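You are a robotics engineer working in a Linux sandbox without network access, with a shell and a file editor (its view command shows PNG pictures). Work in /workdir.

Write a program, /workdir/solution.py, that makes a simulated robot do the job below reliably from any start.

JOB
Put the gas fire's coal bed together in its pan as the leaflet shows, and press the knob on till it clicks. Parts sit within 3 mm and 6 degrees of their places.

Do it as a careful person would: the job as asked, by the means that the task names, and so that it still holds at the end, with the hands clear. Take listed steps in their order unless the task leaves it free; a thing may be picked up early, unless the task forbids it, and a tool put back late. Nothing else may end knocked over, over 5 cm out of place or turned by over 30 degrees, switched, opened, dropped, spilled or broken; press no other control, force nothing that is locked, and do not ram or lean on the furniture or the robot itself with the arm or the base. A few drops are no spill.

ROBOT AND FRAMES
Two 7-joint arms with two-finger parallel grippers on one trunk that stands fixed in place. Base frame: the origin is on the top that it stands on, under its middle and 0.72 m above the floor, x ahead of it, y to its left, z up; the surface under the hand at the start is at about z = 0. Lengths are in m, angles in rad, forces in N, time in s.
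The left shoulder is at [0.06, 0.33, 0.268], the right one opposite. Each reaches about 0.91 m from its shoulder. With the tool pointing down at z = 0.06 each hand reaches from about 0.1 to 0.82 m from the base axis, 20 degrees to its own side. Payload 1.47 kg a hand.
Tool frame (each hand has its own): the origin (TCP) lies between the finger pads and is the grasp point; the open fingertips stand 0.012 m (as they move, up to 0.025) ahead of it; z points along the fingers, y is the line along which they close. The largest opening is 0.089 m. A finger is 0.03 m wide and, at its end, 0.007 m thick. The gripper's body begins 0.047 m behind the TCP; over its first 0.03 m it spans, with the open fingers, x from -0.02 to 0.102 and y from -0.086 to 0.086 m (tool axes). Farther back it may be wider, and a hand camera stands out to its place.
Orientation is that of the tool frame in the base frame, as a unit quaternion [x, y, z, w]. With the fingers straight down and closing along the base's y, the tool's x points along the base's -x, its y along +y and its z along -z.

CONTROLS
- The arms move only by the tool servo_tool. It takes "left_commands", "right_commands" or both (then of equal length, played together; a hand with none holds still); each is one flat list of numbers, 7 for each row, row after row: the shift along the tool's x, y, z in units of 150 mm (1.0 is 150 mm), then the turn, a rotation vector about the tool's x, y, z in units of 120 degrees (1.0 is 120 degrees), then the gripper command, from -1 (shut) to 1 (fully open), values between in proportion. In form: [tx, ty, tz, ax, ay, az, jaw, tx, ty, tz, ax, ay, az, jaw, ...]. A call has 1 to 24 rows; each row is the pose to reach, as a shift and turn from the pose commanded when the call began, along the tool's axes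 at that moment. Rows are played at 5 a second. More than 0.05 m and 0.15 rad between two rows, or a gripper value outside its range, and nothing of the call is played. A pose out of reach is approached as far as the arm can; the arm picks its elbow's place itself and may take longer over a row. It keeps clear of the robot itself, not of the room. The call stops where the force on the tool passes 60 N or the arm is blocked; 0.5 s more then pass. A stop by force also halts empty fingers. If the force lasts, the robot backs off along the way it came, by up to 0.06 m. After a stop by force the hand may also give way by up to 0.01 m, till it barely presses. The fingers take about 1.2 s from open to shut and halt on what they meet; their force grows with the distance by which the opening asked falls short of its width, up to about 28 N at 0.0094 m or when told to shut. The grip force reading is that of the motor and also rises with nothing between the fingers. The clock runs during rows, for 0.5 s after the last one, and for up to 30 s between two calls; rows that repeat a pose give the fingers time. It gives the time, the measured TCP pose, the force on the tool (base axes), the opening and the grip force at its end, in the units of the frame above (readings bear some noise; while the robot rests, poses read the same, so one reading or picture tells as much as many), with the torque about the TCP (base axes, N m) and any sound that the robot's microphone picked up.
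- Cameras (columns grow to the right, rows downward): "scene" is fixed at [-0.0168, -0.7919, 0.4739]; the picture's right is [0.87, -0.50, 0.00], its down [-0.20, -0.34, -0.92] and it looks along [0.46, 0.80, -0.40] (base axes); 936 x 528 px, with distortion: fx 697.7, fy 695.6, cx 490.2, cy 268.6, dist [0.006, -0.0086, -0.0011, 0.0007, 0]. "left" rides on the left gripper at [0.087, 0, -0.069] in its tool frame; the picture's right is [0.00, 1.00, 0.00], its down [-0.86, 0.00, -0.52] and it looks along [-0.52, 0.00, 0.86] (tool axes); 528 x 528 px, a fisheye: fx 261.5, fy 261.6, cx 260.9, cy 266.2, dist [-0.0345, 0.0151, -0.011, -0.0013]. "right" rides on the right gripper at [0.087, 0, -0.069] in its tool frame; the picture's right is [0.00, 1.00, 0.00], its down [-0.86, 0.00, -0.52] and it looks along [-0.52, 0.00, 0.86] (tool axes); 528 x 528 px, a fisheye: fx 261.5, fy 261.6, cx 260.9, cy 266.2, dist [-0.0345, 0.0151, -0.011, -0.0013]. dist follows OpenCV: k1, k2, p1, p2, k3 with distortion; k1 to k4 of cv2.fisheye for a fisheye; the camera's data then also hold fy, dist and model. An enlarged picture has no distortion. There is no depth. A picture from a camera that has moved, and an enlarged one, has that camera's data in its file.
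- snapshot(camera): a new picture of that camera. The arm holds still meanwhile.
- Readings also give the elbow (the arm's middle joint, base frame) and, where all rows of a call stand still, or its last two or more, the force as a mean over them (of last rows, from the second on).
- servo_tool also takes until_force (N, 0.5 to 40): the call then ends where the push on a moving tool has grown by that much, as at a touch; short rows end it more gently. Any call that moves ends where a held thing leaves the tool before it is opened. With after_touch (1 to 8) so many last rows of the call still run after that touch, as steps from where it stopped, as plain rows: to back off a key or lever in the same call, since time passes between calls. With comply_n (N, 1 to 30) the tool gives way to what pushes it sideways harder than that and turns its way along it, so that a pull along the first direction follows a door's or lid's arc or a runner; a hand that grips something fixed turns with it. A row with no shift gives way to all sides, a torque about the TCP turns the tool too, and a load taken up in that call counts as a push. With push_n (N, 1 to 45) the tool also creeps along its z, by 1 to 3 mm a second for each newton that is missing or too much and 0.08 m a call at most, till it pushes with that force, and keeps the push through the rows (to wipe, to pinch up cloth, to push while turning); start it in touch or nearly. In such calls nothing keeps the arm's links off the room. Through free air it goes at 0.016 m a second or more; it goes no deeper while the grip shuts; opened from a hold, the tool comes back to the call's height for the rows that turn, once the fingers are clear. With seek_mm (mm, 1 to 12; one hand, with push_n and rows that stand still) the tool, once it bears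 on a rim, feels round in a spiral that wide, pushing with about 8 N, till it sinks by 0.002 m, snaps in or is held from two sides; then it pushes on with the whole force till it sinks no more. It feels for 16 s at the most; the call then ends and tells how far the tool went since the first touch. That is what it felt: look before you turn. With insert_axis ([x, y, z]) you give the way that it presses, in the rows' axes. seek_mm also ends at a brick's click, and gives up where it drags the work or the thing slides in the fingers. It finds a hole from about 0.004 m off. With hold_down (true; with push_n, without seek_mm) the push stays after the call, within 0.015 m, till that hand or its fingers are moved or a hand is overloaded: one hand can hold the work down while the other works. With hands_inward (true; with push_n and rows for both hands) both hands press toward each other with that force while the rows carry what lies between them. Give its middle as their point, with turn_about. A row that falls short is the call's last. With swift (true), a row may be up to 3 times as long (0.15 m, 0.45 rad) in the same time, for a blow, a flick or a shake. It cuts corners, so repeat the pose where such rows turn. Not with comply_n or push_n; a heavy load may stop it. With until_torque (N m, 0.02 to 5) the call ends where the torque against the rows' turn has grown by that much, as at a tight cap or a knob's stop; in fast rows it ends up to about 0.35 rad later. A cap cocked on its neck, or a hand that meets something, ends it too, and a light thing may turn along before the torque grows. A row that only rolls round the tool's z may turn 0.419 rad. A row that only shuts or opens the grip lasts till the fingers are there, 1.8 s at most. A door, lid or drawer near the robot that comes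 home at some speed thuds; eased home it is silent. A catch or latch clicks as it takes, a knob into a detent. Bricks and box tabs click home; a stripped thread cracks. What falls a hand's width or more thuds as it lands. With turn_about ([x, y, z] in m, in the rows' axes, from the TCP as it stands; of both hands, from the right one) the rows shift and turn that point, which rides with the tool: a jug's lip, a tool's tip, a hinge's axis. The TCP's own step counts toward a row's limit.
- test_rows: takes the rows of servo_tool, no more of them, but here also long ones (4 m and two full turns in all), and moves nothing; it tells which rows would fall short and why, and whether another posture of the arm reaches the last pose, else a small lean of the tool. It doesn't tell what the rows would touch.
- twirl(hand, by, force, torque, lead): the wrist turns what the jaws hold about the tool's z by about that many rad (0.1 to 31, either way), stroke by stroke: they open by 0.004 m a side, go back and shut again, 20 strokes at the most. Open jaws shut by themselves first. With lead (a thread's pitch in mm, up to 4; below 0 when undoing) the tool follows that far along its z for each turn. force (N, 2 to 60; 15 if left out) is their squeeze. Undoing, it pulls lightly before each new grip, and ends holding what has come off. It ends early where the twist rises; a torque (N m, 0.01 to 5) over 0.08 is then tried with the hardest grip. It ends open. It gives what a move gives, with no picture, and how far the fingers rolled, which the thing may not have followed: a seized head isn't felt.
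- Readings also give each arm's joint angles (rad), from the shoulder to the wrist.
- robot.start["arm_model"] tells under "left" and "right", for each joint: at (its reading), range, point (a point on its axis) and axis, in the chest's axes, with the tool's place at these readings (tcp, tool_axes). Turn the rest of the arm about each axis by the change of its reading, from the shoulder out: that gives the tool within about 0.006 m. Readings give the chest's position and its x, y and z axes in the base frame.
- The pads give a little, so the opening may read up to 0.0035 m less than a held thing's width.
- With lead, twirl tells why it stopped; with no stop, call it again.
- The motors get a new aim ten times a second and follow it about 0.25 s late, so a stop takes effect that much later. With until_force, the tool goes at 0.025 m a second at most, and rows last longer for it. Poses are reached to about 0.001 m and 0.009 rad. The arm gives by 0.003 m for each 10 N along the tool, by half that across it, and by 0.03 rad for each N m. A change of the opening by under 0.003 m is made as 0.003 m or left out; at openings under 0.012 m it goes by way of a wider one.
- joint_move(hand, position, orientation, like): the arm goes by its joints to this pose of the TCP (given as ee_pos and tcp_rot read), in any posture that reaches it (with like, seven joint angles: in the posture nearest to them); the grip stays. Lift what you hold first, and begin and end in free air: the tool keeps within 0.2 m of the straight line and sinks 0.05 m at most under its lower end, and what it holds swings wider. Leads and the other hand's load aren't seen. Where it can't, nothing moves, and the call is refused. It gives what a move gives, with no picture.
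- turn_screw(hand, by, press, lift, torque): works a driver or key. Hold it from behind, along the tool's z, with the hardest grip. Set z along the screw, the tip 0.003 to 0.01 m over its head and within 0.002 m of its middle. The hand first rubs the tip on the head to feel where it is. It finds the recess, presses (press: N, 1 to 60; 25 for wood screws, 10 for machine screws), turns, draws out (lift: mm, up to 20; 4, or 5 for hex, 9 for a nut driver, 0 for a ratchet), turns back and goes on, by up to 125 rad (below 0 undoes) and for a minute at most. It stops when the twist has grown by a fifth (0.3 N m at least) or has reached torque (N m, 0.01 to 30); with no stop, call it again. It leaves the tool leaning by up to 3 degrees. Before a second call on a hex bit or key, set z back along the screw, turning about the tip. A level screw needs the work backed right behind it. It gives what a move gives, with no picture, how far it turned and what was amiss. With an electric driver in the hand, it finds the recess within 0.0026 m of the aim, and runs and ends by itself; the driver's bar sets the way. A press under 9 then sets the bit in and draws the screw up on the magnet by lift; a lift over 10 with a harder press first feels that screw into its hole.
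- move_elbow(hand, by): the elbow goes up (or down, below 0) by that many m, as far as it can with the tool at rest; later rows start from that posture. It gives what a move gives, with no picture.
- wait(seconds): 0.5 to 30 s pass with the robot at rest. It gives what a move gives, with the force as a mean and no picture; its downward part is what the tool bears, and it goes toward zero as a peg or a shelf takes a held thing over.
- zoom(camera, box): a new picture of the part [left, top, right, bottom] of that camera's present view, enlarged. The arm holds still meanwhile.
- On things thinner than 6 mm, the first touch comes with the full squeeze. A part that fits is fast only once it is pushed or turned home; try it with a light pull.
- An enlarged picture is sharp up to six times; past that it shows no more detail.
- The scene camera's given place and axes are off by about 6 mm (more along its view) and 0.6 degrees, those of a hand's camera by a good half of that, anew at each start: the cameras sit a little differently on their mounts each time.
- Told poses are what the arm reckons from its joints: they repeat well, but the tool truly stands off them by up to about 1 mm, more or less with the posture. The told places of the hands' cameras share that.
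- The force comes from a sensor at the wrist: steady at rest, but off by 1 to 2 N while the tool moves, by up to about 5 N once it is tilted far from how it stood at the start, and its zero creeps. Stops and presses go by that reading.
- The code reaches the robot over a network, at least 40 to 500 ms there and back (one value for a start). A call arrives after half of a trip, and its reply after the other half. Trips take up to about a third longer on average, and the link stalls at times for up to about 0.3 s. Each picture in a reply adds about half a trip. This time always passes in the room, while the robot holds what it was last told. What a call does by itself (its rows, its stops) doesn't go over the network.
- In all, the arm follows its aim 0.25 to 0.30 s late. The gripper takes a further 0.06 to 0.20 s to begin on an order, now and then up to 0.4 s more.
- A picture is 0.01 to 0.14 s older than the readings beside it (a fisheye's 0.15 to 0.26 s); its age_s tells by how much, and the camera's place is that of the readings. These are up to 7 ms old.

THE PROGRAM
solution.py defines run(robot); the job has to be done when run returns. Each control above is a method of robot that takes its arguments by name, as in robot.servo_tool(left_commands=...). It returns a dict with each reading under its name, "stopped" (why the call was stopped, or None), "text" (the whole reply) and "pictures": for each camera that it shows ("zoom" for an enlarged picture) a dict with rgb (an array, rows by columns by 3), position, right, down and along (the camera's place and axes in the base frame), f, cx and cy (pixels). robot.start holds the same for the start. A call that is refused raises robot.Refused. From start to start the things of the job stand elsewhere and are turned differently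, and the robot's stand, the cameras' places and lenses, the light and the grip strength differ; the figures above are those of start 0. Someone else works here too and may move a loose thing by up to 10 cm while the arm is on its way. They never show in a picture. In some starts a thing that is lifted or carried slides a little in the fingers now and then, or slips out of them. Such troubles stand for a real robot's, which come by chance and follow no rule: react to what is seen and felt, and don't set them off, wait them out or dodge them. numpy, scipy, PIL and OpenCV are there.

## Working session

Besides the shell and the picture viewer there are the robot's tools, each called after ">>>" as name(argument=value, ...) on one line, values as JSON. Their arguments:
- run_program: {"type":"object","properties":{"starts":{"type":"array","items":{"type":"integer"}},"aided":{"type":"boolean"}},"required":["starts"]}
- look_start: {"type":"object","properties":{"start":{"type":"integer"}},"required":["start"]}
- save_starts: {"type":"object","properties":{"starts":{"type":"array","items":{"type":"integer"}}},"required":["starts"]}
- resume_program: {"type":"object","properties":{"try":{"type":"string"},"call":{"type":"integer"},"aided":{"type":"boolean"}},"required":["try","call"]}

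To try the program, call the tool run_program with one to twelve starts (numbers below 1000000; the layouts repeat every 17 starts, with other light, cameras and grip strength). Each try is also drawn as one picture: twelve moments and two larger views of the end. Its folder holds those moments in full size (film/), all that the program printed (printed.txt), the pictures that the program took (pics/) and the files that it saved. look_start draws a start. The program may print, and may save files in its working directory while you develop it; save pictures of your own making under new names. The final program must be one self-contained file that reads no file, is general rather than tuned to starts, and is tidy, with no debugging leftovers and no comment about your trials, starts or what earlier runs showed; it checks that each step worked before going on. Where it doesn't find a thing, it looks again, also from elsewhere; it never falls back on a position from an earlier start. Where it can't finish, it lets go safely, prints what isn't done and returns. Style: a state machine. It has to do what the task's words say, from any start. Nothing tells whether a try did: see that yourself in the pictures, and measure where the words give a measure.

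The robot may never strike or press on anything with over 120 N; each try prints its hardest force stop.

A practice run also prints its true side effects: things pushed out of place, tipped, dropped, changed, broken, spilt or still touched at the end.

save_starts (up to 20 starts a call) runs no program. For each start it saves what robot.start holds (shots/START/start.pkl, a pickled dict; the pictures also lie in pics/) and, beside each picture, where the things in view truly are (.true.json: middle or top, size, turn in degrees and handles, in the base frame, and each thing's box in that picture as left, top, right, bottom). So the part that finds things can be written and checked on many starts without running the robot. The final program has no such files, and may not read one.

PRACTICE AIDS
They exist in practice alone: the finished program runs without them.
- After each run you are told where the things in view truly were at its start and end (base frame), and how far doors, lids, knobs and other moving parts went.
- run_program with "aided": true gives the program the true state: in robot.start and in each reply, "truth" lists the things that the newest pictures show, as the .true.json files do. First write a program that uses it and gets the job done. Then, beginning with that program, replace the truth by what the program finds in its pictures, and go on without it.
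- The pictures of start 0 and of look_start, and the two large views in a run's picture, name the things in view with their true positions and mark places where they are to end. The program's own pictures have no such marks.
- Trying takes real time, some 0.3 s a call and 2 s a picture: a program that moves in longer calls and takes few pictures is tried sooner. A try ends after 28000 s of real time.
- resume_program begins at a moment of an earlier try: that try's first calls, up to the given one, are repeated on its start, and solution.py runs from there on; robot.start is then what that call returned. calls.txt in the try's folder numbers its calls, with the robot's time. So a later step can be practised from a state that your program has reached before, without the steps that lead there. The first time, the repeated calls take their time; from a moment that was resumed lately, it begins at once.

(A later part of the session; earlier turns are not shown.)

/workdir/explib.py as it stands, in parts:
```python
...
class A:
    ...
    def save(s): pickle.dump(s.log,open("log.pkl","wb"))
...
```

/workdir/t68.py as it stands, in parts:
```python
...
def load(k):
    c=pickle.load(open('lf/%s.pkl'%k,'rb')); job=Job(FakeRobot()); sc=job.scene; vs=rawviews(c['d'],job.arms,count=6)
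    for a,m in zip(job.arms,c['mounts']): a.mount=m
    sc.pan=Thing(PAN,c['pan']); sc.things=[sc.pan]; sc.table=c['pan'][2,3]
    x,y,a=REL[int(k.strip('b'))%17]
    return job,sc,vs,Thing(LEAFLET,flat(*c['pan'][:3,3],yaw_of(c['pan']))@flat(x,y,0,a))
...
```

View /workdir/v/end81013.png

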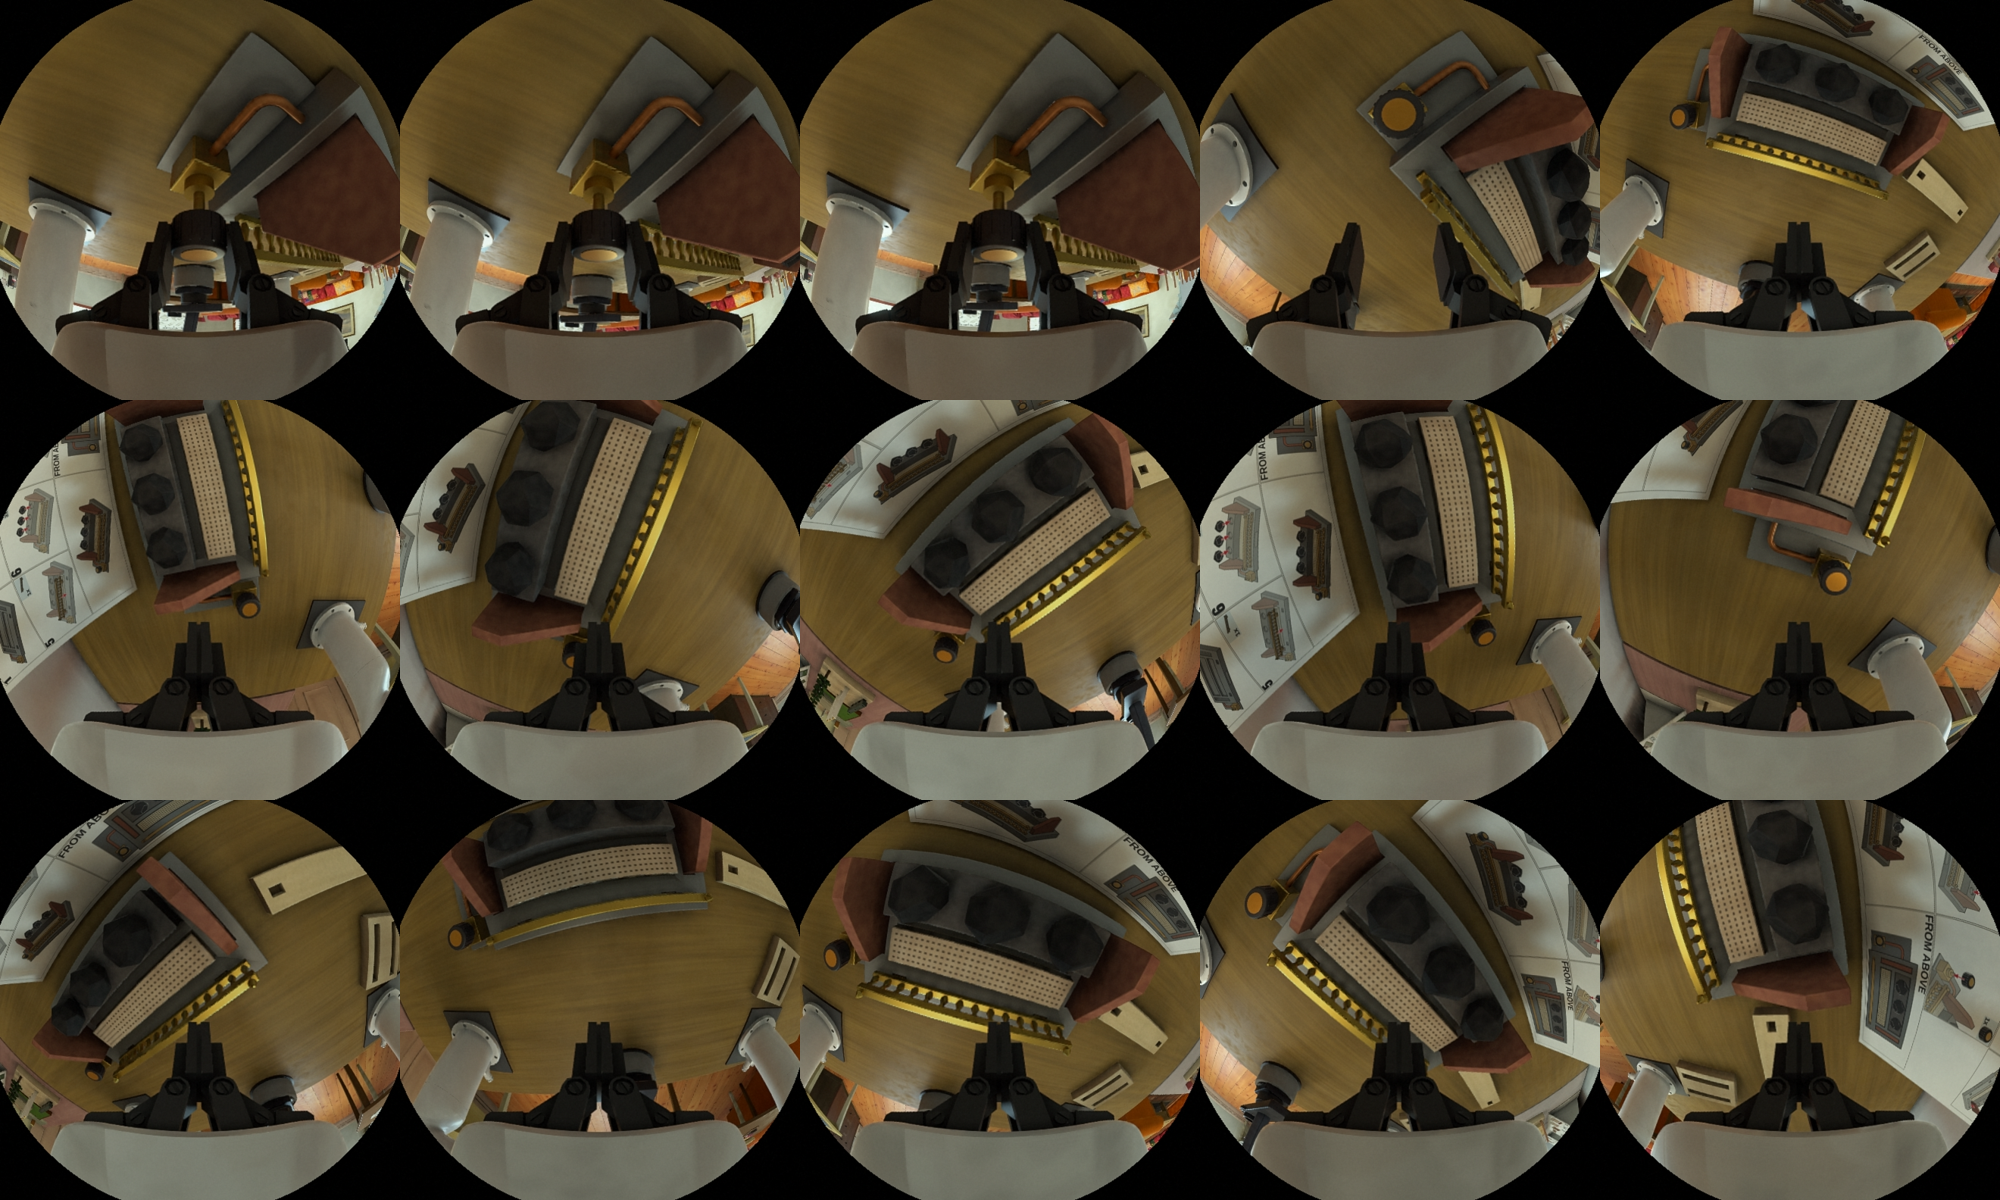

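```bash
cd /workdir && cat src/h_job.py src/i_run.py
```

```text
# ---------------------------------------------------------------- the job

MOST_ATTEMPTS = 15
LIFT, HOVER, MOST_SLIDE = 0.015, 0.010, 0.008
KNOB_PUSH = 45

# Where to try, from the seat's middle in the pan's frame, while a part lands on the seat's rim.
PROBES = 1.2 * MM * np.array([(0, 0, 0), (0, 0, 0), (0, -1, 0), (0, 1, 0), (1, 0, 0), (-1, 0, 0),
                              (1, 1, 0), (-1, -1, 0), (1, -1, 0), (-1, 1, 0)])


class Job:
    """The state machine. Each state is a method that gives the next one, or None at the end."""

    def __init__(self, robot):
        self.robot, readings = robot, dict(robot.start)
        self.arms = [Arm(robot, readings, name) for name in ("left", "right")]
        self.scene = Scene(self.arms)
        self.views = []
        self.placed = [None] * len(STEPS)
        self.attempts = collections.Counter()
        self.step = None                    # the step that the part in work is for; None if it is put aside
        self.pick = self.goal = self.origin = None
        self.carries = self.misses = 0
        self.inspected = True
        self.trouble = ""

    def run(self):
        state = self.start
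        while state:
            try:
                state = state()
            except (self.robot.Refused, ArithmeticError, LookupError, RuntimeError, ValueError, cv2.error) as error:
                state = self.report if self.trouble else self.fail(f"the state {state.__name__} broke off ({error})")

    def fail(self, trouble):
        self.trouble = trouble
        return self.finish

    @property
    def arm(self):
        return self.pick.arm

    @property
    def part(self):
        return self.pick.thing

    @property
    def clicked(self):
        return any("snap" in sound or "click" in sound for arm in self.arms for sound in arm.heard)

    # -- getting to know the table

    def start(self):
        for arm in self.arms:
            arm.move(raised(arm.aim, max(0.0, 0.33 - arm.aim[2, 3])))
        for arm in sorted(self.arms, key=lambda arm: -arm.side * arm.polar(arm.aim)[1]):
            self.scene.park(arm)
        return self.find_pan

    def find_pan(self):
        scene = self.scene
        for arm in self.arms:
            views = scene.survey(arm, SURVEYS[0]) or [arm.look()]
            arm.mount = mount_by_fingers(views)
            self.views += views
        best = max(self.views, key=lambda view: max((pan.score for pan in scene.guesses([view], PAN)), default=0))
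        scene.pan = scene.find(PAN, [best]) or scene.hunt(PAN)
        if not scene.pan:
            return self.fail("the pan was not found")
        scene.table = scene.pan.pose[2, 3]
        if not scene.find_leaflet(self.views):
            scene.find_leaflet(self.views + [view for arm in self.arms for view in scene.survey(arm, SURVEYS[2])])
        return self.calibrate

    def calibrate(self):
        views = [view for arm in self.arms[::-1] for view in self.scene.calibrate(arm) or self.scene.calibrate(arm)]
        self.views += views
        return self.take_stock if views else self.fail("the cameras got no good view of the pan")

    def take_stock(self):
        scene, parts = self.scene, [kind for kind, _ in STEPS]
        scene.find_leaflet(self.views)
        scene.on_table += [leaflet.middle[:2] for leaflet in scene.of_kind(LEAFLET)]
        scene.find_table_edges(self.views)
        for kind in parts[:2] + [STAND, RACK] + parts[2:]:
            scene.find(kind, self.views)
        for kind in parts:
            if len(scene.of_kind(kind)) < parts.count(kind):
                scene.hunt(kind)
        return self.choose

    # -- choosing

    def foot(self, step):
        """A step's seat in the pan's frame. A coal goes midway between its place and the hole under it."""
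        kind, foot = STEPS[step]
        for support in self.scene.of_kind(SUPPORT) if kind is COAL else ():
            own = inv(self.scene.pan.pose) @ support.pose
            offsets = (apply(own, [(x, 0, 0) for x in HOLES]) - foot[:3, 3]) * (1, 1, 0)
            foot = shifted(foot, min(offsets, key=np.linalg.norm) / 2)
        return foot

    def seat(self, step):
        return None if step is None else self.scene.pan.pose @ self.foot(step)

    def options(self, step):
        """Series of moves that serve a step, in the order to try them; each with the step, or None if it makes room."""
        scene, kind, seat = self.scene, STEPS[step][0], self.seat(step)
        loose, entering = scene.loose_parts(), [Thing(kind, raised(seat, height)) for height in (0.0, 0.025)]
        wanted = [part for part in loose if part.kind is kind]
        blocking = [part for part in loose if clearance(part.surface, entering) < 0.003]
        groups = []
        if step == 0 and self.attempts[step] <= 4:
            groups.append(([part for part in loose if part not in wanted and scene.hemmed_in(part)], None))
        if len(blocking) > 1 or any(part not in wanted for part in blocking):
            groups.append((blocking, None))
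        groups += [([part for part in blocking if part in wanted], step),
                   ([part for part in wanted if scene.pan.gap(part.surface) < 0.02], step), (wanted, step)]
        for (group, purpose), tight in itertools.product(groups, (False, True)):
            yield moves(scene, group, self.seat(purpose), tight), purpose
        for part in wanted:
            yield Planner(scene, part, None).shoves(), None
        near_by = [part for part in loose if clearance(part.surface, wanted + entering) < 0.035]
        yield moves(scene, [part for part in near_by if part not in wanted] or near_by, None), None

    def choose(self):
        scene = self.scene
        if scene.strayed:
            return self.seek
        if not self.inspected:
            return self.inspect
        if all(self.placed):
            return self.finish if self.clicked and self.attempts["press"] else self.press
        step = self.placed.index(None)
        kind = STEPS[step][0]
        self.attempts[step] += 1
        if self.attempts[step] > MOST_ATTEMPTS:
            return self.fail(f"the {kind.name} would not go into its place")
        if self.attempts[step] == MOST_ATTEMPTS // 2:
            return self.look_over
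        if not any(thing.kind is kind for thing in scene.loose_parts()):
            return self.choose if scene.hunt(kind) else self.fail(f"no {kind.name} was found")
        for series, self.step in self.options(step):
            for self.pick, self.goal in series:
                scene.use(self.arm)
                if self.feasible():
                    return self.approach
        self.attempts["stuck", step] += 1
        if self.attempts["stuck", step] > 2:
            return self.fail(f"there is no way to take the {kind.name} to its place")
        scene.forget(next(part for part in scene.loose_parts() if part.kind is kind))
        return self.seek

    def feasible(self):
        """Ask the robot whether the arm can go to the part and on to the goal."""
        arm, scene, hand = self.arm, self.scene, whole_hand(self.pick.opening)
        pick, place = self.part.pose @ self.pick.grip.tool, self.goal.place @ self.pick.grip.tool
        rise = self.part.kind.depth + LIFT
        lifted = arm.lifted(pick, rise)
        there = next(routes(arm, arm.aim, backed(pick, LOOK_BACK), hand, scene.others(None), scene.table, CRUISE), None)
        if self.goal.way == "shove":
            return there and arm.can_follow(there, [pick, place], [backed(place, LOOK_BACK)])
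        over = next(routes(arm, lifted, raised(place, rise), hand, scene.others(self.part), scene.table), None)
        return there and over and arm.can_follow(there, [pick, lifted], over, [place])

    # -- taking a part

    def come_near(self, pick):
        pick.arm.order = pick.opening
        return self.scene.travel(pick.arm, backed(pick.thing.pose @ pick.grip.tool, LOOK_BACK))

    def back_off(self, arm):
        arm.move(backed(arm.aim, LOOK_BACK), 0.02)

    def take(self, pick):
        """Go in and close the fingers on a part. Tells whether they hold it; if not, the hand has backed off."""
        _, thing, arm, grip, opening = pick
        expected, target = Thing(thing.kind, thing.pose), thing.pose @ grip.tool
        arm.move(backed(target, LOOK_BACK - 0.01))
        if arm.move(target, 0.005, until_force=10) and self.scene.recheck(arm.look(), thing):
            if alike(thing, expected, 0.004, 0.1):
                arm.grip(0.0)
                if abs(arm.opening - grip.width) < 0.006:
                    arm.load, arm.gripped, arm.slide = thing, inv(grip.tool), np.zeros(6)
                    return True
                arm.grip(opening)
        self.back_off(arm)
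        return False

    def let_go(self, arm):
        if arm.load:
            arm.load.pose, arm.load = arm.tool @ arm.in_hand, None
        arm.grip(arm.opening + ROOM_TO_RELEASE + 0.002)
        self.back_off(arm)

    def watch_part(self):
        """Look how the held part sits in the fingers. Gives the view, or None if they are empty.

        A coal shows badly against the dark support, so it is judged from how it sat when last plainly seen."""
        arm, part = self.arm, self.part
        if part.kind is COAL and part.score > PLAIN:
            arm.gripped, arm.slide = arm.in_hand, np.zeros(6)
        view = arm.look()
        if not arm.holding:
            return None
        slide, part.score = sighted_in_hand(view, part.kind, arm.gripped, arm.slide)
        if part.score > FAINT:
            if np.linalg.norm((slide - arm.slide)[:3]) > 0.003 or np.linalg.norm((slide - arm.slide)[3:]) > 0.1:
                print(f"The {part.kind.name} seems to have shifted in the fingers.")
            arm.slide = slide
        part.pose = view.tool @ arm.in_hand
        return view

    def approach(self):
        planned = Thing(self.part.kind, self.part.pose)
        if not self.come_near(self.pick):
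            self.scene.park(self.arm)
            return self.choose
        if not self.scene.recheck(self.arm.look(), self.part):
            return self.look_again
        if not alike(self.part, planned, 0.006, 0.12) or apart(self.part.pose, planned.pose)[1] > 0.25:
            return self.choose
        return self.shove if self.goal.way == "shove" else self.grasp

    def shove(self):
        """Push a part that can't be gripped gently to where there is more room."""
        arm, start = self.arm, backed(self.arm.aim, -LOOK_BACK)
        arm.grip(0.0)
        if arm.move(start, 0.005, until_force=6):
            arm.move(self.goal.place @ self.pick.grip.tool, 0.005, until_force=6)
            self.part.pose = shifted(self.part.pose, arm.tool[:3, 3] - start[:3, 3])
        self.back_off(arm)
        return self.locate

    def grasp(self):
        return self.lift if self.take(self.pick) else self.locate

    def lift(self):
        arm = self.arm
        for each in self.arms:
            each.heard.clear()
        self.origin, self.carries = self.part.pose, 0
        if not arm.move(arm.lifted(arm.aim, self.part.kind.depth + LIFT), 0.008, until_force=20) and arm.holding:
            return self.put_down
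        if not self.watch_part():
            return self.lost
        return self.carry if arm.slide[2] < MOST_SLIDE else self.put_back

    def put_back(self):
        """The part has slid toward the fingertips: put it back to take it anew, if it goes back to its place."""
        arm = self.arm
        arm.move(self.tool_for(self.origin, -0.008), 0.002, until_force=4)
        if arm.holding and arm.tool[2, 3] - self.tool_for(self.origin)[2, 3] > 0.005:
            return self.retreat
        self.let_go(arm)
        return self.locate

    # -- carrying it

    def tool_for(self, place, height=0.0):
        """The tool's pose with the held part so far above a place."""
        return raised(place @ inv(self.arm.in_hand), height)

    def carry(self):
        arm, kind = self.arm, self.part.kind
        self.carries += 1
        seat = self.seat(self.step) if self.carries <= 4 else None
        grip = Grip(inv(arm.in_hand), self.pick.grip.width, 0.0)
        ways = {"seat": (kind.depth + 0.025, self.align), "table": (0.025, self.set_down),
                "hand": (0.0, self.hand_over)}
        for self.goal in Planner(self.scene, self.part, seat, tight=True).goals(arm, grip):
            height, state = ways[self.goal.way]
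            if self.scene.travel(arm, self.tool_for(self.goal.place, height)):
                self.goal, self.misses = self.goal._replace(place=inv(self.scene.pan.pose) @ self.goal.place), 0
                return state
            if not self.watch_part():
                return self.lost
        return self.put_down

    def hand_over(self):
        scene, giver, taking = self.scene, self.arm, self.goal.taker
        if not self.watch_part():
            return self.lost
        if self.come_near(taking) and self.watch_part() and scene.recheck(taking.arm.look(), self.part):
            if self.take(taking):
                self.let_go(giver)
                self.pick = taking
        scene.use(self.arm)
        return self.carry if self.watch_part() else self.lost

    def set_down(self):
        if not self.watch_part():
            return self.lost
        lowest = self.part.kind.lowest(self.part.pose)
        self.arm.move(raised(self.arm.aim, self.scene.table - lowest - 0.01), 0.003, until_force=4)
        self.let_go(self.arm)
        return self.locate

    def lower_to_touch(self, arm):
        arm.move(raised(arm.aim, self.scene.table - arm.aim[2, 3]), 0.005, until_force=5)
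        self.let_go(arm)

    def put_down(self):
        """Put the part down where it is."""
        self.lower_to_touch(self.arm)
        self.inspected = False
        return self.locate

    # -- seating it

    def seated_tool(self, height=0.0):
        return self.tool_for(self.scene.pan.pose @ shifted(self.goal.place, PROBES[self.misses]), height)

    def align(self):
        arm = self.arm
        for _ in range(4):
            view = self.watch_part()
            if not view:
                return self.lost
            if not self.scene.follow_pan([view]):
                self.step, self.inspected = None, False
                return self.carry
            hover = self.seated_tool(self.part.kind.depth + HOVER)
            distance, angle = apart(hover, arm.tool)
            if not arm.move(hover, 0.006, until_force=8):
                return self.retreat
            if distance < 0.003 and angle < 0.025:
                break
        return self.insert

    def retreat(self):
        self.arm.move(raised(self.arm.aim, 0.02), 0.01)
        return self.carry if self.watch_part() else self.lost

    def insert(self):
        arm, depth = self.arm, self.part.kind.depth
        arm.move(self.seated_tool(depth + 0.004), 0.005, until_force=6)
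        arm.move(self.seated_tool(-0.01), 0.002, until_force=6)
        if not arm.holding:
            return self.lost
        if arm.tool[2, 3] - self.seated_tool()[2, 3] < 0.5 * depth:
            return self.release
        if self.misses == len(PROBES) - 1:
            self.step = None
            return self.retreat
        self.misses += 1
        arm.move(raised(arm.aim, HOVER), 0.01)
        return self.align

    def release(self):
        self.let_go(self.arm)
        return self.check

    def check(self):
        """Turned as it was put in, the part has to be at the very place of its step."""
        foot = shifted(self.goal.place, STEPS[self.step][1][:3, 3] - self.goal.place[:3, 3])
        if not self.scene.sits(self.part, foot):
            return self.choose if self.part.score > GOOD else self.look_again
        self.placed[self.step] = self.part
        self.scene.seated.append(self.part)
        return self.choose

    # -- finding a part again

    def lost(self):
        print(f"The {self.part.kind.name} has slipped out of the fingers.")
        self.let_go(self.arm)
        self.inspected &= self.scene.pan.gap(self.part.middle[None]) > 0.15
        return self.look_again

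    def locate(self):
        scene, part = self.scene, self.part
        seen = scene.closer(part)
        if seen.score < GOOD:
            return self.look_again
        part.pose = seen.pose
        return self.choose

    def look_over(self):
        """A step makes no headway: look afresh at what stands round the pan."""
        scene = self.scene
        views = [view for arm in self.arms for view in scene.survey(arm, SURVEYS[0])]
        scene.find_leaflet(views)
        scene.review(scene.look_round(scene.pan.middle, 0.22, (1.0, 0.0, -1.0)), scene.pan.middle)
        self.inspected = False
        return self.choose

    def look_again(self):
        self.scene.forget(self.part)
        return self.seek

    def seek(self):
        part = self.scene.strayed.pop(0)
        print(f"The {part.kind.name} is not seen where it was; looking for it.")
        self.attempts["seek"] += 1
        if self.attempts["seek"] > 2 * MOST_ATTEMPTS or not self.scene.hunt(part.kind, part.middle):
            return self.fail(f"the {part.kind.name} was not found again")
        return self.choose

    # -- the end

    def press(self):
        """Push the knob home with shut fingers. They give way sideways, for it binds under a side load."""
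        scene, knob = self.scene, self.placed[-1]
        self.attempts["press"] += 1
        if self.attempts["press"] > 4:
            return self.fail("the knob did not click")
        for _, _, arm, grip, _ in presses(scene, knob)[:8]:
            scene.use(arm)
            arm.order, T = 0.0, knob.pose @ grip.tool
            if scene.travel(arm, raised(T, 0.02)):
                arm.grip(0.0)
                arm.move(raised(T, -0.008), 0.003, until_force=6)
                for push, rows in ((KNOB_PUSH, 20), (1, 12)):
                    arm.play([arm.aim] * rows, push_n=push, comply_n=2)
                arm.move(raised(T, 0.04), 0.02)
                break
        self.inspected = False
        return self.choose

    def inspect(self):
        """Look at each part that was put in; one that has left its seat is to be put in again."""
        scene, self.inspected = self.scene, True
        if not scene.find_pan_again():
            return self.fail("the pan was not found again")
        for step, thing in enumerate(self.placed):
            if not thing or (thing.kind is KNOB and self.clicked):
                continue
            own, place = inv(scene.pan.pose) @ thing.pose, STEPS[step][1]
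            foot = min(same_places(thing.kind, place), key=lambda foot: apart(foot, own)[1])
            if not scene.sits(thing, flat(*place[:3, 3], yaw_of(foot if thing.kind.turns else own))):
                self.placed[step] = None
                scene.seated.remove(thing)
                if thing.score < GOOD:
                    scene.forget(thing)
        return self.choose

    def finish(self):
        for arm in (self.scene.active, self.scene.partner(self.scene.active)):
            if arm.holding:
                self.lower_to_touch(arm)
            self.scene.park(arm)
        return self.report

    def report(self):
        undone = [kind.name for (kind, _), thing in zip(STEPS, self.placed) if not thing]
        if not undone and self.clicked and not self.trouble:
            print("The coal bed is laid and the knob has clicked on.")
            return None
        print(f"Not finished: {self.trouble}. Not in place: {', '.join(undone) or 'nothing'}.",
              f"The knob has {'' if self.clicked and self.placed[-1] else 'not '}clicked on.")
        return None


def run(robot):
    Job(robot).run()
```

```bash
cd /workdir && cat src/g_scene.py
```

```text
# ---------------------------------------------------------------- what is known, and looking for the rest

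LEVELS = (0.0, 0.034, 0.07)

# Places to look from, for either arm: radius, bearing, outward tilt and twist.
SURVEYS = ([(0.36, bearing, 0.0, -1.3) for bearing in (0.75, 0.0, -0.75)],
           [(*place, 0.0, 0.0) for place in ((0.25, -1.1), (0.25, 0.0), (0.25, 1.1), (0.46, 0.5), (0.46, -0.4))],
           [(0.32, bearing, 0.5, 0.0) for bearing in (0.7, 0.0, -0.7)])


@functools.lru_cache(maxsize=14)
def overhead_of(view, height):
    return Overhead(view, height)


class Scene:
    """The things found so far, and the moves of the arms that serve to look at them."""

    def __init__(self, arms):
        self.arms, self.active = arms, arms[0]
        self.robot_parts = [Thing(COLUMN, pose((*arm.shoulder[:2], 0))) for arm in arms] + [Thing(MAST, pose())]
        self.things, self.seated, self.strayed, self.ruled_out = [], [], [], []
        self.pan, self.table, self.ground, self.beyond = None, 0.0, None, []
        self.on_table = [thing.middle[:2] for thing in self.robot_parts]

    def of_kind(self, kind):
        return [thing for thing in self.things if thing.kind is kind]

    def loose_parts(self):
        return [thing for thing in self.things if thing.kind.depth and thing not in self.seated]

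    def others(self, thing):
        return [other for other in self.things + self.robot_parts + self.beyond if other is not thing]

    def forget(self, part):
        """Note that a part is not where it was."""
        self.things.remove(part)
        self.strayed.append(part)

    def partner(self, arm):
        return self.arms[arm is self.arms[0]]

    def around(self, arm, thing):
        """The other things, with the other hand."""
        partner = self.partner(arm)
        return self.others(thing) + [hand_at(partner.tool, partner.opening)]

    def over_table(self, points):
        """Which points lie between things that stand on the table, and so are on it too."""
        sides = ConvexHull(self.on_table).equations
        return (points[..., :2] @ sides[:, :2].T + sides[:, 2]).max(axis=-1) < 0.001

    def table_grid(self):
        grid = np.array(list(itertools.product(np.arange(0.1, 0.7, 0.03), np.arange(-1.0, 1.0, 0.03))))
        return grid[self.over_table(grid)]

    def from_robot(self, point):
        return min(np.linalg.norm((point - part.middle)[:2]) for part in self.robot_parts)

    def hemmed_in(self, part):
        """Whether a part stands between an arm's column and the pan, where the laid bed would keep the hand off it."""
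        by_column = clearance(part.middle[None], self.robot_parts) < 0.06
        return by_column and self.pan.gap(part.surface) < 0.12 and part.kind not in HOLDERS

    # -- moving about

    def ways(self, arm, end):
        """Ways to a pose round all known things."""
        points = whole_hand(max(arm.opening, arm.order))
        if arm.load:
            points = np.vstack([points, Thing(arm.load.kind, arm.in_hand).surface])
        lowest = CRUISE if not arm.load and apart(arm.aim, end)[0] > 0.12 else 0.0
        return routes(arm, arm.aim, end, points, self.around(arm, arm.load), self.table, lowest)

    def travel(self, arm, end):
        """Go to a pose by the first way that the arm can follow. Tells whether the tool got there."""
        return next((arm.play(poses) for poses in self.ways(arm, end) if arm.can_follow(poses)), False)

    def park(self, arm):
        if apart(arm.aim, arm.parked)[0] > 0.01 and not self.travel(arm, arm.parked):
            radius, bearing, *_, twist = arm.polar(arm.aim)
            aloft = arm.placed([np.clip(radius, 0.26, 0.42), bearing, arm.parked[2, 3], 0, 0, twist / 2])
            if not self.travel(arm, aloft):
                arm.play(next(self.ways(arm, aloft), line(arm.aim, raised(arm.aim, 0.1))), until_force=15)
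        strange = np.abs(np.array(arm.read("joint angles")) - PARKED_JOINTS).max() > 1.2
        if (strange or apart(arm.aim, arm.parked)[0] > 0.01) and arm.aim[2, 3] > 0.3:
            arm.unwind()

    def use(self, arm):
        """Make room for an arm."""
        self.park(self.partner(arm))
        self.active = arm

    def look_at(self, target, distance, heading, slant=False):
        """A view down on a point by the handier arm, or None."""
        def bother(arm):
            radius, bearing = arm.polar(pose(target))[:2]
            return radius + max(0.0, -arm.side * bearing - 1.0) + (0.0 if arm is self.active else 0.35)

        for arm in sorted(self.arms, key=bother):
            for T in viewpoints(arm, target, distance, self.others(None), heading, slant)[:3]:
                self.use(arm)
                if self.travel(arm, T):
                    return arm.look()
        return None

    def look_round(self, target, distance, turns, slant=False):
        """Views on a point from several sides."""
        views = (self.look_at(target, distance, self.active.polar(pose(target))[1] + turn, slant) for turn in turns)
        return [view for view in views if view]

    def survey(self, arm, stations):
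        self.use(arm)
        arm.order = FULL_OPENING
        poses = [arm.placed([radius, arm.side * bearing, 0.34, 0, -tilt, arm.side * twist])
                 for radius, bearing, tilt, twist in stations]
        return [arm.look() for T in poses if self.travel(arm, T)]

    # -- finding

    def find_table_edges(self, views):
        edges = edge_map([overhead_of(view, self.table) for view in views], self.table, self.of_kind(LEAFLET))
        found = [(kind, table_edge(edges, self.table, *where)) for kind, *where in BOUNDS]
        self.beyond = [Thing(kind, edge) for kind, edge in found if edge is not None]

    def find_leaflet(self, views):
        """Note where the leaflet stands, near the pan and facing it. Tells whether the views show it well."""
        def near_pan(points):
            return np.linalg.norm(points - self.pan.middle, axis=1) < 0.6

        starts, others = self.of_kind(LEAFLET), [thing for thing in self.things if thing.kind is not LEAFLET]
        standing = raised(LEAFLET.lies[0], self.table)
        for view in views:
            rough = overhead_of(view, self.table + 0.2).candidates(LEAFLET, standing, near_pan, 12)
            facing = [guess for guess in rough if guess.pose[:3, 1] @ unit(guess.middle - self.pan.middle) > 0.5]
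            starts += [refine([view], guess, others) for guess in facing[:4]]
        if not starts or not views:
            return False
        leaflet = best_leaflet(views, starts, others)
        if leaflet.score > FAINT:
            self.things = others + [leaflet]
        return leaflet.score > GOOD

    def within_reach(self, points):
        distances = [np.linalg.norm(points[:, :2] - arm.shoulder[:2], axis=1) for arm in self.arms]
        return (np.min(distances, axis=0) < 0.75) & (points[:, 0] > -0.05)

    def belongs(self, views, thing):
        """From 0 to 1: how surely a thing is on the pan's table, by being near the pan or by the top round it."""
        if thing.kind is PAN or self.pan.gap(thing.middle[None]) < thing.kind.radius + 0.05:
            return 1.0
        if self.ground is None:
            return 0.0
        colours = colours_around(views, thing, self.table)
        return min(1.0, 0.3 + 2 * likeness(colours, [self.ground]).mean()) if len(colours) else 0.5

    def fits_in(self, thing):
        return not any(collide(thing, other) for other in self.others(thing))

    def floats(self, thing):
        return min(thing.kind.lowest(thing.pose) - self.table, clearance(thing.surface, self.others(thing))) > 0.015

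    def seeds(self, views, kind, near, fallen):
        """Rough poses at which single views seem to show a thing of a kind besides the known ones."""
        known = self.others(None)

        def free(points):
            ok = self.within_reach(points)
            if near is not None:
                ok &= np.linalg.norm(points[:, :2] - near[:2], axis=1) < 0.22
            for other in known:
                ok &= other.kind.shape.depth_of(apply(inv(other.pose), points)) < 0.002
            return ok

        def rough(rests, count):
            return [(view, guess) for view in views for rest in rests
                    for guess in overhead_of(view, self.table).candidates(kind, raised(rest, self.table), free, count)]

        spread = RESTING if self.pan else RESTING * (1, 1, 5, 1, 1, 1)
        standing = raised(kind.lies[0], HOLDER_FLOOR if kind in HOLDERS else 0.0)
        seeds = [refine([view], guess, known, spread) for view, guess in rough([standing], 4)]
        if fallen:
            lying = rough([raised(lie, level) for lie in kind.lies for level in LEVELS], 2)
            lying.sort(key=lambda pair: -pair[1].score)
            seeds += [refine([view], guess, known, LOOSE, (10, 6, 3, 2)) for view, guess in lying[:48]]
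        seeds.sort(key=lambda thing: -thing.score)
        holder, places = HOLDERS.get(kind, (None, ()))
        holders = [thing for thing in self.things + self.ruled_out if thing.kind is holder]
        return [Thing(kind, thing.pose @ place) for thing in holders for place in places] + seeds

    def guesses(self, views, kind, near=None, fallen=False):
        """Things of a kind that the views together seem to show, the likeliest first."""
        spread = LOOSE if fallen else RESTING if self.pan else RESTING * (1, 1, 5, 1, 1, 1)
        tried, found = [], []
        for seed in self.seeds(views, kind, near, fallen):
            showing = [view for view in views if in_sight(view, seed)]
            if showing and len(tried) < 14 and not any(alike(seed, other) for other in tried + self.ruled_out):
                tried.append(seed)
                thing = refine(showing, seed, self.others(None), spread, (10, 6, 3, 1.5) if fallen else (6, 3, 1.5))
                thing.score *= self.belongs(showing, thing) * (0.5 if fallen and self.floats(thing) else 1.0)
                if thing.score > FAINT and self.fits_in(thing):
                    found.append(thing)
        centre = self.pan.middle if self.pan else np.zeros(3)
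        return sorted(found, key=lambda thing: 0.6 * max(0.5, np.linalg.norm(thing.middle - centre)) - thing.score)

    def closer(self, guess):
        """A thing as near views from several sides show it, in whatever way it lies."""
        kind, others, distance = guess.kind, self.others(guess), 0.07 + guess.kind.radius
        views = self.look_round(guess.middle, distance, (1.0, -1.0))
        if not views:
            return guess
        starts = spun(settled(guess, self.table), 18 if kind is COAL else 2)
        if not kind.turns:
            starts += spun(Thing(kind, pose(guess.middle - kind.middle)), len(starts))
        thing = best_of(views, starts, others, RESTING * (1, 1, 2, 1, 1, 1), (10, 5, 3, 1.5))
        thing = lengthwise(views, thing, others, RESTING)
        if kind.depth and (thing.score < PLAIN or lean_of(thing.pose) > 0.01):
            views += self.look_round(thing.middle, distance, (-1.9, 0.0, 1.9), slant=True)
            thing = refine(views, thing, others, RESTING, (3, 1.5))
            lying = best_of(views, [guess, thing], others, LOOSE, (8, 4, 2, 1.5))
            lying = lengthwise(views, lying, others, LOOSE) if kind.turns else tumbled(views, lying, others)
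            if lying.score > 1.08 * thing.score:
                thing = lying
        thing = settled(rolled_right(views, thing, others), self.table)
        for holder in self.holders_for(thing)[:1]:
            thing.score = max(thing.score, best_of(views, [thing], others + [holder]).score)
        thing.score *= self.belongs(views, thing)
        return thing

    def find(self, kind, views, near=None, fallen=False):
        """Look for one more thing of a kind in these views, and from close by where they leave doubt.

        For want of a good match, a fair one will do for a thin part that stands upright."""
        large, fair = kind is PAN, []
        guesses = self.guesses(views, kind, near, fallen)
        fresh = (guess for guess in guesses if not any(alike(guess, other, 0.02, 0.3) for other in self.ruled_out))
        for guess in itertools.islice(fresh, 1 if kind in (RACK, STAND) else 3):
            thing = guess if large or (guess.score > SURE and not fallen) else self.closer(guess)
            thing = thing if large else settled(thing, self.table)
            if thing.score > FAIR and self.fits_in(thing):
                if large or thing.score > GOOD:
                    return self.note(thing, views)
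                if kind in HOLDERS and lean_of(thing.pose) < 0.01:
                    fair.append(thing)
                    continue
            if not large:
                self.ruled_out.append(guess)
        return self.note(max(fair, key=lambda thing: thing.score), views) if fair else None

    def holders_for(self, part):
        """The ways in which a holder that isn't known yet may stand round a part's foot."""
        holder, places = HOLDERS.get(part.kind, (None, ()))
        if lean_of(part.pose) > 0.05 or clearance(part.pose[None, :3, 3], self.of_kind(holder)) <= 0:
            return []
        return [Thing(holder, holder.resting(part.pose @ inv(place), self.table)) for place in places]

    def note(self, thing, views):
        """Add a thing to the known ones, and with it the holder in which the views show it."""
        self.things.append(thing)
        if thing.kind not in (RACK, STAND):
            self.on_table.append(thing.middle[:2])
        if starts := self.holders_for(thing):
            holder = best_of([view for view in views if in_sight(view, thing)] or views, starts, self.things)
            if holder.score > FAIR and self.fits_in(holder):
                self.things.append(holder)
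        return thing

    def review(self, views, near):
        """Bring the loose things round a point up to date, and forget the parts that are there no more."""
        gone = []
        for thing in self.of_kind(RACK) + self.of_kind(STAND) + self.loose_parts():
            showing = [view for view in views if in_sight(view, thing)]
            if showing and np.linalg.norm((thing.middle - near)[:2]) < 0.3 + thing.kind.radius:
                seen = refine(showing, thing, self.others(thing), RESTING, (10, 5, 3, 1.5), 0.6)
                if seen.score > GOOD:
                    thing.pose = settled(seen, self.table).pose
                elif thing.kind.depth and seen.score < FAIR:
                    gone.append(thing)
        self.things = [thing for thing in self.things if thing not in gone]
        self.strayed += [part for part in gone if not self.find(part.kind, views, part.middle)]
        self.ruled_out = []

    def hunt(self, kind, near=None):
        """Look for a thing of a kind afresh: round a point if one is given, then all over the table."""
        self.ruled_out, fallen = [], kind.depth > 0
        if near is not None:
            views = self.look_round(np.r_[near[:2], self.table], 0.22, (1.0, 0.0, -1.0))
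            self.review(views, near)
            if thing := self.find(kind, views, near, fallen):
                return thing
        for stations in SURVEYS:
            for arm in (self.active, self.partner(self.active)):
                if thing := self.find(kind, self.survey(arm, stations), None, fallen):
                    return thing
        return None

    # -- the pan

    def calibrate(self, arm):
        """Look at the pan from three sides to learn how the hand's camera sits. Gives the views if that worked."""
        self.use(arm)
        radius, bearing = arm.polar(self.pan.pose)[:2]
        views = []
        for twist, tilt_x, tilt_y, distance in ((-1.5, -0.3, 0, 0.27), (1.5, 0.3, 0, 0.27), (0, 0, -0.25, 0.19)):
            over = arm.placed([radius, bearing, self.table, tilt_x, tilt_y, twist]) @ pose((-0.04, 0, -distance))
            polar = arm.polar(over)
            polar[0] = max(polar[0], 0.2)
            while polar[0] > 0.2 and (arm.stretch(arm.placed(polar)) > ARM_LONGEST - 0.04 or clearance(
                    apply(arm.placed(polar), whole_hand(FULL_OPENING)), self.others(None)) < CLEAR):
                polar[0] -= 0.01
            if self.travel(arm, arm.placed(polar)):
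                views.append(arm.look())
        if len(views) < 2:
            return []
        steps = np.vstack([np.zeros(3), ring(15, 0, n=4), ring(60, 0, n=4)])
        fits = [calibrate(views, Thing(PAN, self.pan.pose @ pose(step)), self.others(self.pan)) for step in steps]
        correction, pan = max(fits, key=lambda fit: fit[1].score)
        if pan.score < GOOD:
            return []
        arm.mount, self.pan.pose, self.table = arm.mount @ correction, pan.pose, pan.pose[2, 3]
        self.ground = (np.median(colours_around(views, pan, self.table), axis=0), (0.45, 0.15, 0.05))
        return views

    def shift_pan(self, where):
        for thing in self.seated:
            thing.pose = where @ inv(self.pan.pose) @ thing.pose
        self.pan.pose = where

    def follow_pan(self, views):
        """Bring the pan's pose up to date from near views. Tells whether they show it about where it was."""
        level = Thing(PAN, flat(*self.pan.pose[:2, 3], self.table, yaw_of(self.pan.pose)))
        pan = refine(views, level, self.others(self.pan), PAN_DRIFT, (4, 2, 1.5), 0.0)
        if pan.score < GOOD:
            starts = [Thing(PAN, shifted(level.pose, step)) for step in ring(10, 0, n=6)]
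            pushed = best_of(views, starts, self.others(self.pan), RESTING, (10, 5, 3, 1.5), 0.0)
            if pushed.score > max(FAIR, 1.25 * pan.score):
                pan = pushed
        if pan.score > FAINT:
            self.shift_pan(pan.pose)
        return pan.score > FAINT

    def find_pan_again(self):
        """Look whether the pan is still at its place, and for it elsewhere if not. Tells whether it was found."""
        if self.follow_pan(self.look_round(self.pan.middle, 0.2, (1.0, -1.0))):
            return True
        known = [self.pan] + self.seated
        self.things = [thing for thing in self.things if thing not in known]
        found = self.hunt(PAN, self.pan.middle)
        self.things = known + [thing for thing in self.things if thing is not found]
        if found:
            self.shift_pan(found.pose)
        return found is not None

    # -- checking

    def recheck(self, view, thing):
        """Bring a thing's pose up to date from a near view. Tells whether it is still about there."""
        upright = lean_of(thing.pose) < 0.01
        starts = spun(thing) if thing.kind is COAL and upright else [thing]
        spread = RESTING * (0.5, 0.5, 0.15, 1, 1, 0.5) if upright else LOOSE * 0.35
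        others = self.around(view.arm, thing)
        seen = lengthwise([view], best_of([view], starts, others, spread), others, spread)
        if seen.score > FAIR:
            thing.pose = settled(seen, self.table).pose
        return seen.score > FAIR

    def sits(self, thing, foot):
        """Look whether a part is in its seat, given in the pan's frame, and note where it is."""
        kind, others, views = thing.kind, self.others(thing), []
        heading = yaw_of(self.active.aim)
        for turn in (0.8, -0.8, 2.4):
            view = self.look_at(apply(self.pan.pose @ foot, kind.middle), 0.06 + 0.7 * kind.radius, heading + turn)
            if not view:
                continue
            views.append(view)
            self.follow_pan(views)
            seat = self.pan.pose @ foot
            inside = refine(views, Thing(kind, seat), others, IN_SEAT, (3, 2, 1.5))
            starts = [thing, inside] + [Thing(kind, raised(seat, share * kind.depth)) for share in (0.5, 1)]
            free = lengthwise(views, best_of(views, starts, others, LOOSE * 0.6, (6, 3, 2, 1.5)), others, LOOSE * 0.6)
            seen = rolled_right(views, inside if inside.score > 0.9 * free.score else free, others)
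            thing.pose, thing.score = seen.pose, seen.score
            if seen.score > (0.6 if kind is COAL else FAIR) and in_place(seen, seat):
                return True
        seen = self.closer(thing)
        thing.pose, thing.score = seen.pose, seen.score
        return seen.score > GOOD and in_place(seen, self.pan.pose @ foot)
```

```bash
cd /workdir && python - <<'EOF'
import glob,json,numpy as np
from PIL import Image,ImageDraw
d='runs/050_start81018'
f=sorted(glob.glob(d+'/pics/*.png'),key=lambda f:int(f.split('/')[-1].split('_')[0]))
f=[p for p in f if not p.split('/')[-1].startswith('000')]
out=[]
for p in f[:120]:
    j=json.load(open(p[:-4]+'.json')); P=np.array(j['position']);a=np.array(j['along'])
    out.append('%s(%.2f,%.2f,%.2f)'%(p.split('/')[-1][:5],*P))
print(' '.join(out))
sel=f[12:120:2][:54]
W=Image.new('RGB',(220*9,220*6))
for i,p in enumerate(sel):
    im=Image.open(p).resize((220,220)); ImageDraw.Draw(im).text((2,2),p.split('/')[-1][:5],fill=(255,255,0)); W.paste(im,(220*(i%9),220*(i//9)))
W.save('v/s81018.png')
EOF
```

```text
015_l(0.40,0.53,0.41) 020_l(0.44,0.25,0.41) 024_l(0.28,0.01,0.41) 034_r(0.40,-0.53,0.41) 038_r(0.44,-0.25,0.41) 043_r(0.28,-0.01,0.41) 050_r(0.29,0.24,0.33) 056_r(0.38,0.20,0.33) 061_r(0.34,0.24,0.25) 071_l(0.36,0.31,0.33) 077_l(0.34,0.20,0.33) 082_l(0.33,0.26,0.25) 087_l(0.43,-0.06,0.25) 092_l(0.41,-0.07,0.25) 097_l(0.18,-0.09,0.22) 102_l(0.16,-0.09,0.23) 107_l(0.43,-0.06,0.30) 112_l(0.41,-0.07,0.30) 116_l(0.26,-0.15,0.26) 120_l(0.46,-0.15,0.30) 126_l(0.50,0.09,0.26) 131_l(0.55,-0.12,0.17) 135_l(0.54,-0.13,0.17) 141_l(0.17,0.31,0.16) 148_l(0.15,0.39,0.21) 154_l(0.29,0.26,0.18) 158_l(0.30,0.34,0.12) 162_l(0.29,0.42,0.18) 167_l(0.36,0.43,0.16) 171_l(0.37,0.41,0.16) 175_l(0.36,0.28,0.14) 181_l(0.48,0.49,0.14) 185_l(0.28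,0.54,0.14) 192_l(0.16,0.31,0.21) 196_l(0.16,0.31,0.21) 202_l(0.20,0.14,0.18) 206_l(0.26,0.20,0.18) 210_l(0.26,0.20,0.18) 215_l(0.40,0.53,0.41) 219_l(0.44,0.25,0.41) 223_l(0.29,0.01,0.41) 229_l(0.55,-0.01,0.21) 233_l(0.54,-0.03,0.21) 237_l(0.41,-0.08,0.17) 241_l(0.62,-0.06,0.21) 246_l(0.58,0.07,0.21) 251_l(0.55,-0.01,0.21) 255_l(0.54,-0.03,0.21) 259_l(0.41,-0.08,0.17) 263_l(0.63,-0.06,0.20) 267_l(0.59,0.07,0.20) 272_l(0.53,0.06,0.21) 277_l(0.52,-0.00,0.20) 281_l(0.44,-0.06,0.18) 285_l(0.64,-0.01,0.18) 290_l(0.52,0.16,0.21) 299_r(0.40,-0.53,0.41) 303_r(0.44,-0.25,0.41) 307_r(0.28,-0.01,0.41) 312_r(0.52,0.07,0.21) 316_r(0.53,0.06,0.21) 320_r(0.59,-0.07,0.18) 324_r(0.56,0.08,0.23) 328_r(0.39,0.13,0.17) 333_r(0.54,0.00,0.21) 337_r(0.55,-0.02,0.21) 341_r(0.61,-0.14,0.17) 345_r(0.62,0.04,0.21) 349_r(0.46,0.11,0.17) 354_r(0.53,-0.11,0.20) 358_r(0.54,-0.13,0.20) 362_r(0.54,-0.26,0.16) 367_r(0.66,-0.04,0.16) 371_r(0.47,0.01,0.16) 376_r(0.21,-0.03,0.41) 380_r(0.40,-0.33,0.41) 384_r(0.21,-0.63,0.41) 388_r(0.54,-0.59,0.41) 392_r(0.56,-0.12,0.41) 397_r(0.56,-0.01,0.22) 401_r(0.58,-0.03,0.22) 405_r(0.64,-0.14,0.17) 409_r(0.65,0.03,0.21) 413_r(0.49,0.11,0.17) 420_r(0.15,-0.37,0.16) 424_r(0.15,-0.37,0.16) 429_r(0.27,-0.30,0.19) 433_r(0.27,-0.30,0.19) 437_r(0.27,-0.30,0.19) 443_r(0.54,-0.10,0.24) 447_r(0.56,-0.12,0.24) 451_r(0.54,-0.26,0.20) 456_r(0.67,-0.04,0.20) 460_r(0.47,0.01,0.20) 469_l(0.21,0.03,0.41) 473_l(0.40,0.33,0.41) 477_l(0.21,0.63,0.41) 481_l(0.54,0.59,0.41) 485_l(0.56,0.12,0.41) 491_l(0.17,0.26,0.16) 497_l(0.19,0.32,0.16) 509_l(0.24,0.16,0.11) 513_l(0.23,0.19,0.05) 517_l(0.24,0.18,0.08) 522_l(0.31,-0.09,0.07) 529_l(0.30,0.02,0.22) 533_l(0.27,0.01,0.16) 539_l(0.34,0.53,0.17) 543_l(0.34,0.53,0.10) 547_l(0.34,0.53,0.12) 551_l(0.34,0.17,0.16) 554_l(0.34,0.17,0.14) 560_l(0.34,0.17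,0.14) 566_l(0.34,0.17,0.14) 576_l(0.35,0.25,0.23) 581_l(0.45,0.67,0.19) 585_l(0.44,0.67,0.11) 589_l(0.44,0.67,0.14) 594_l(0.40,0.17,0.17) 597_l(0.40,0.18,0.16)
```

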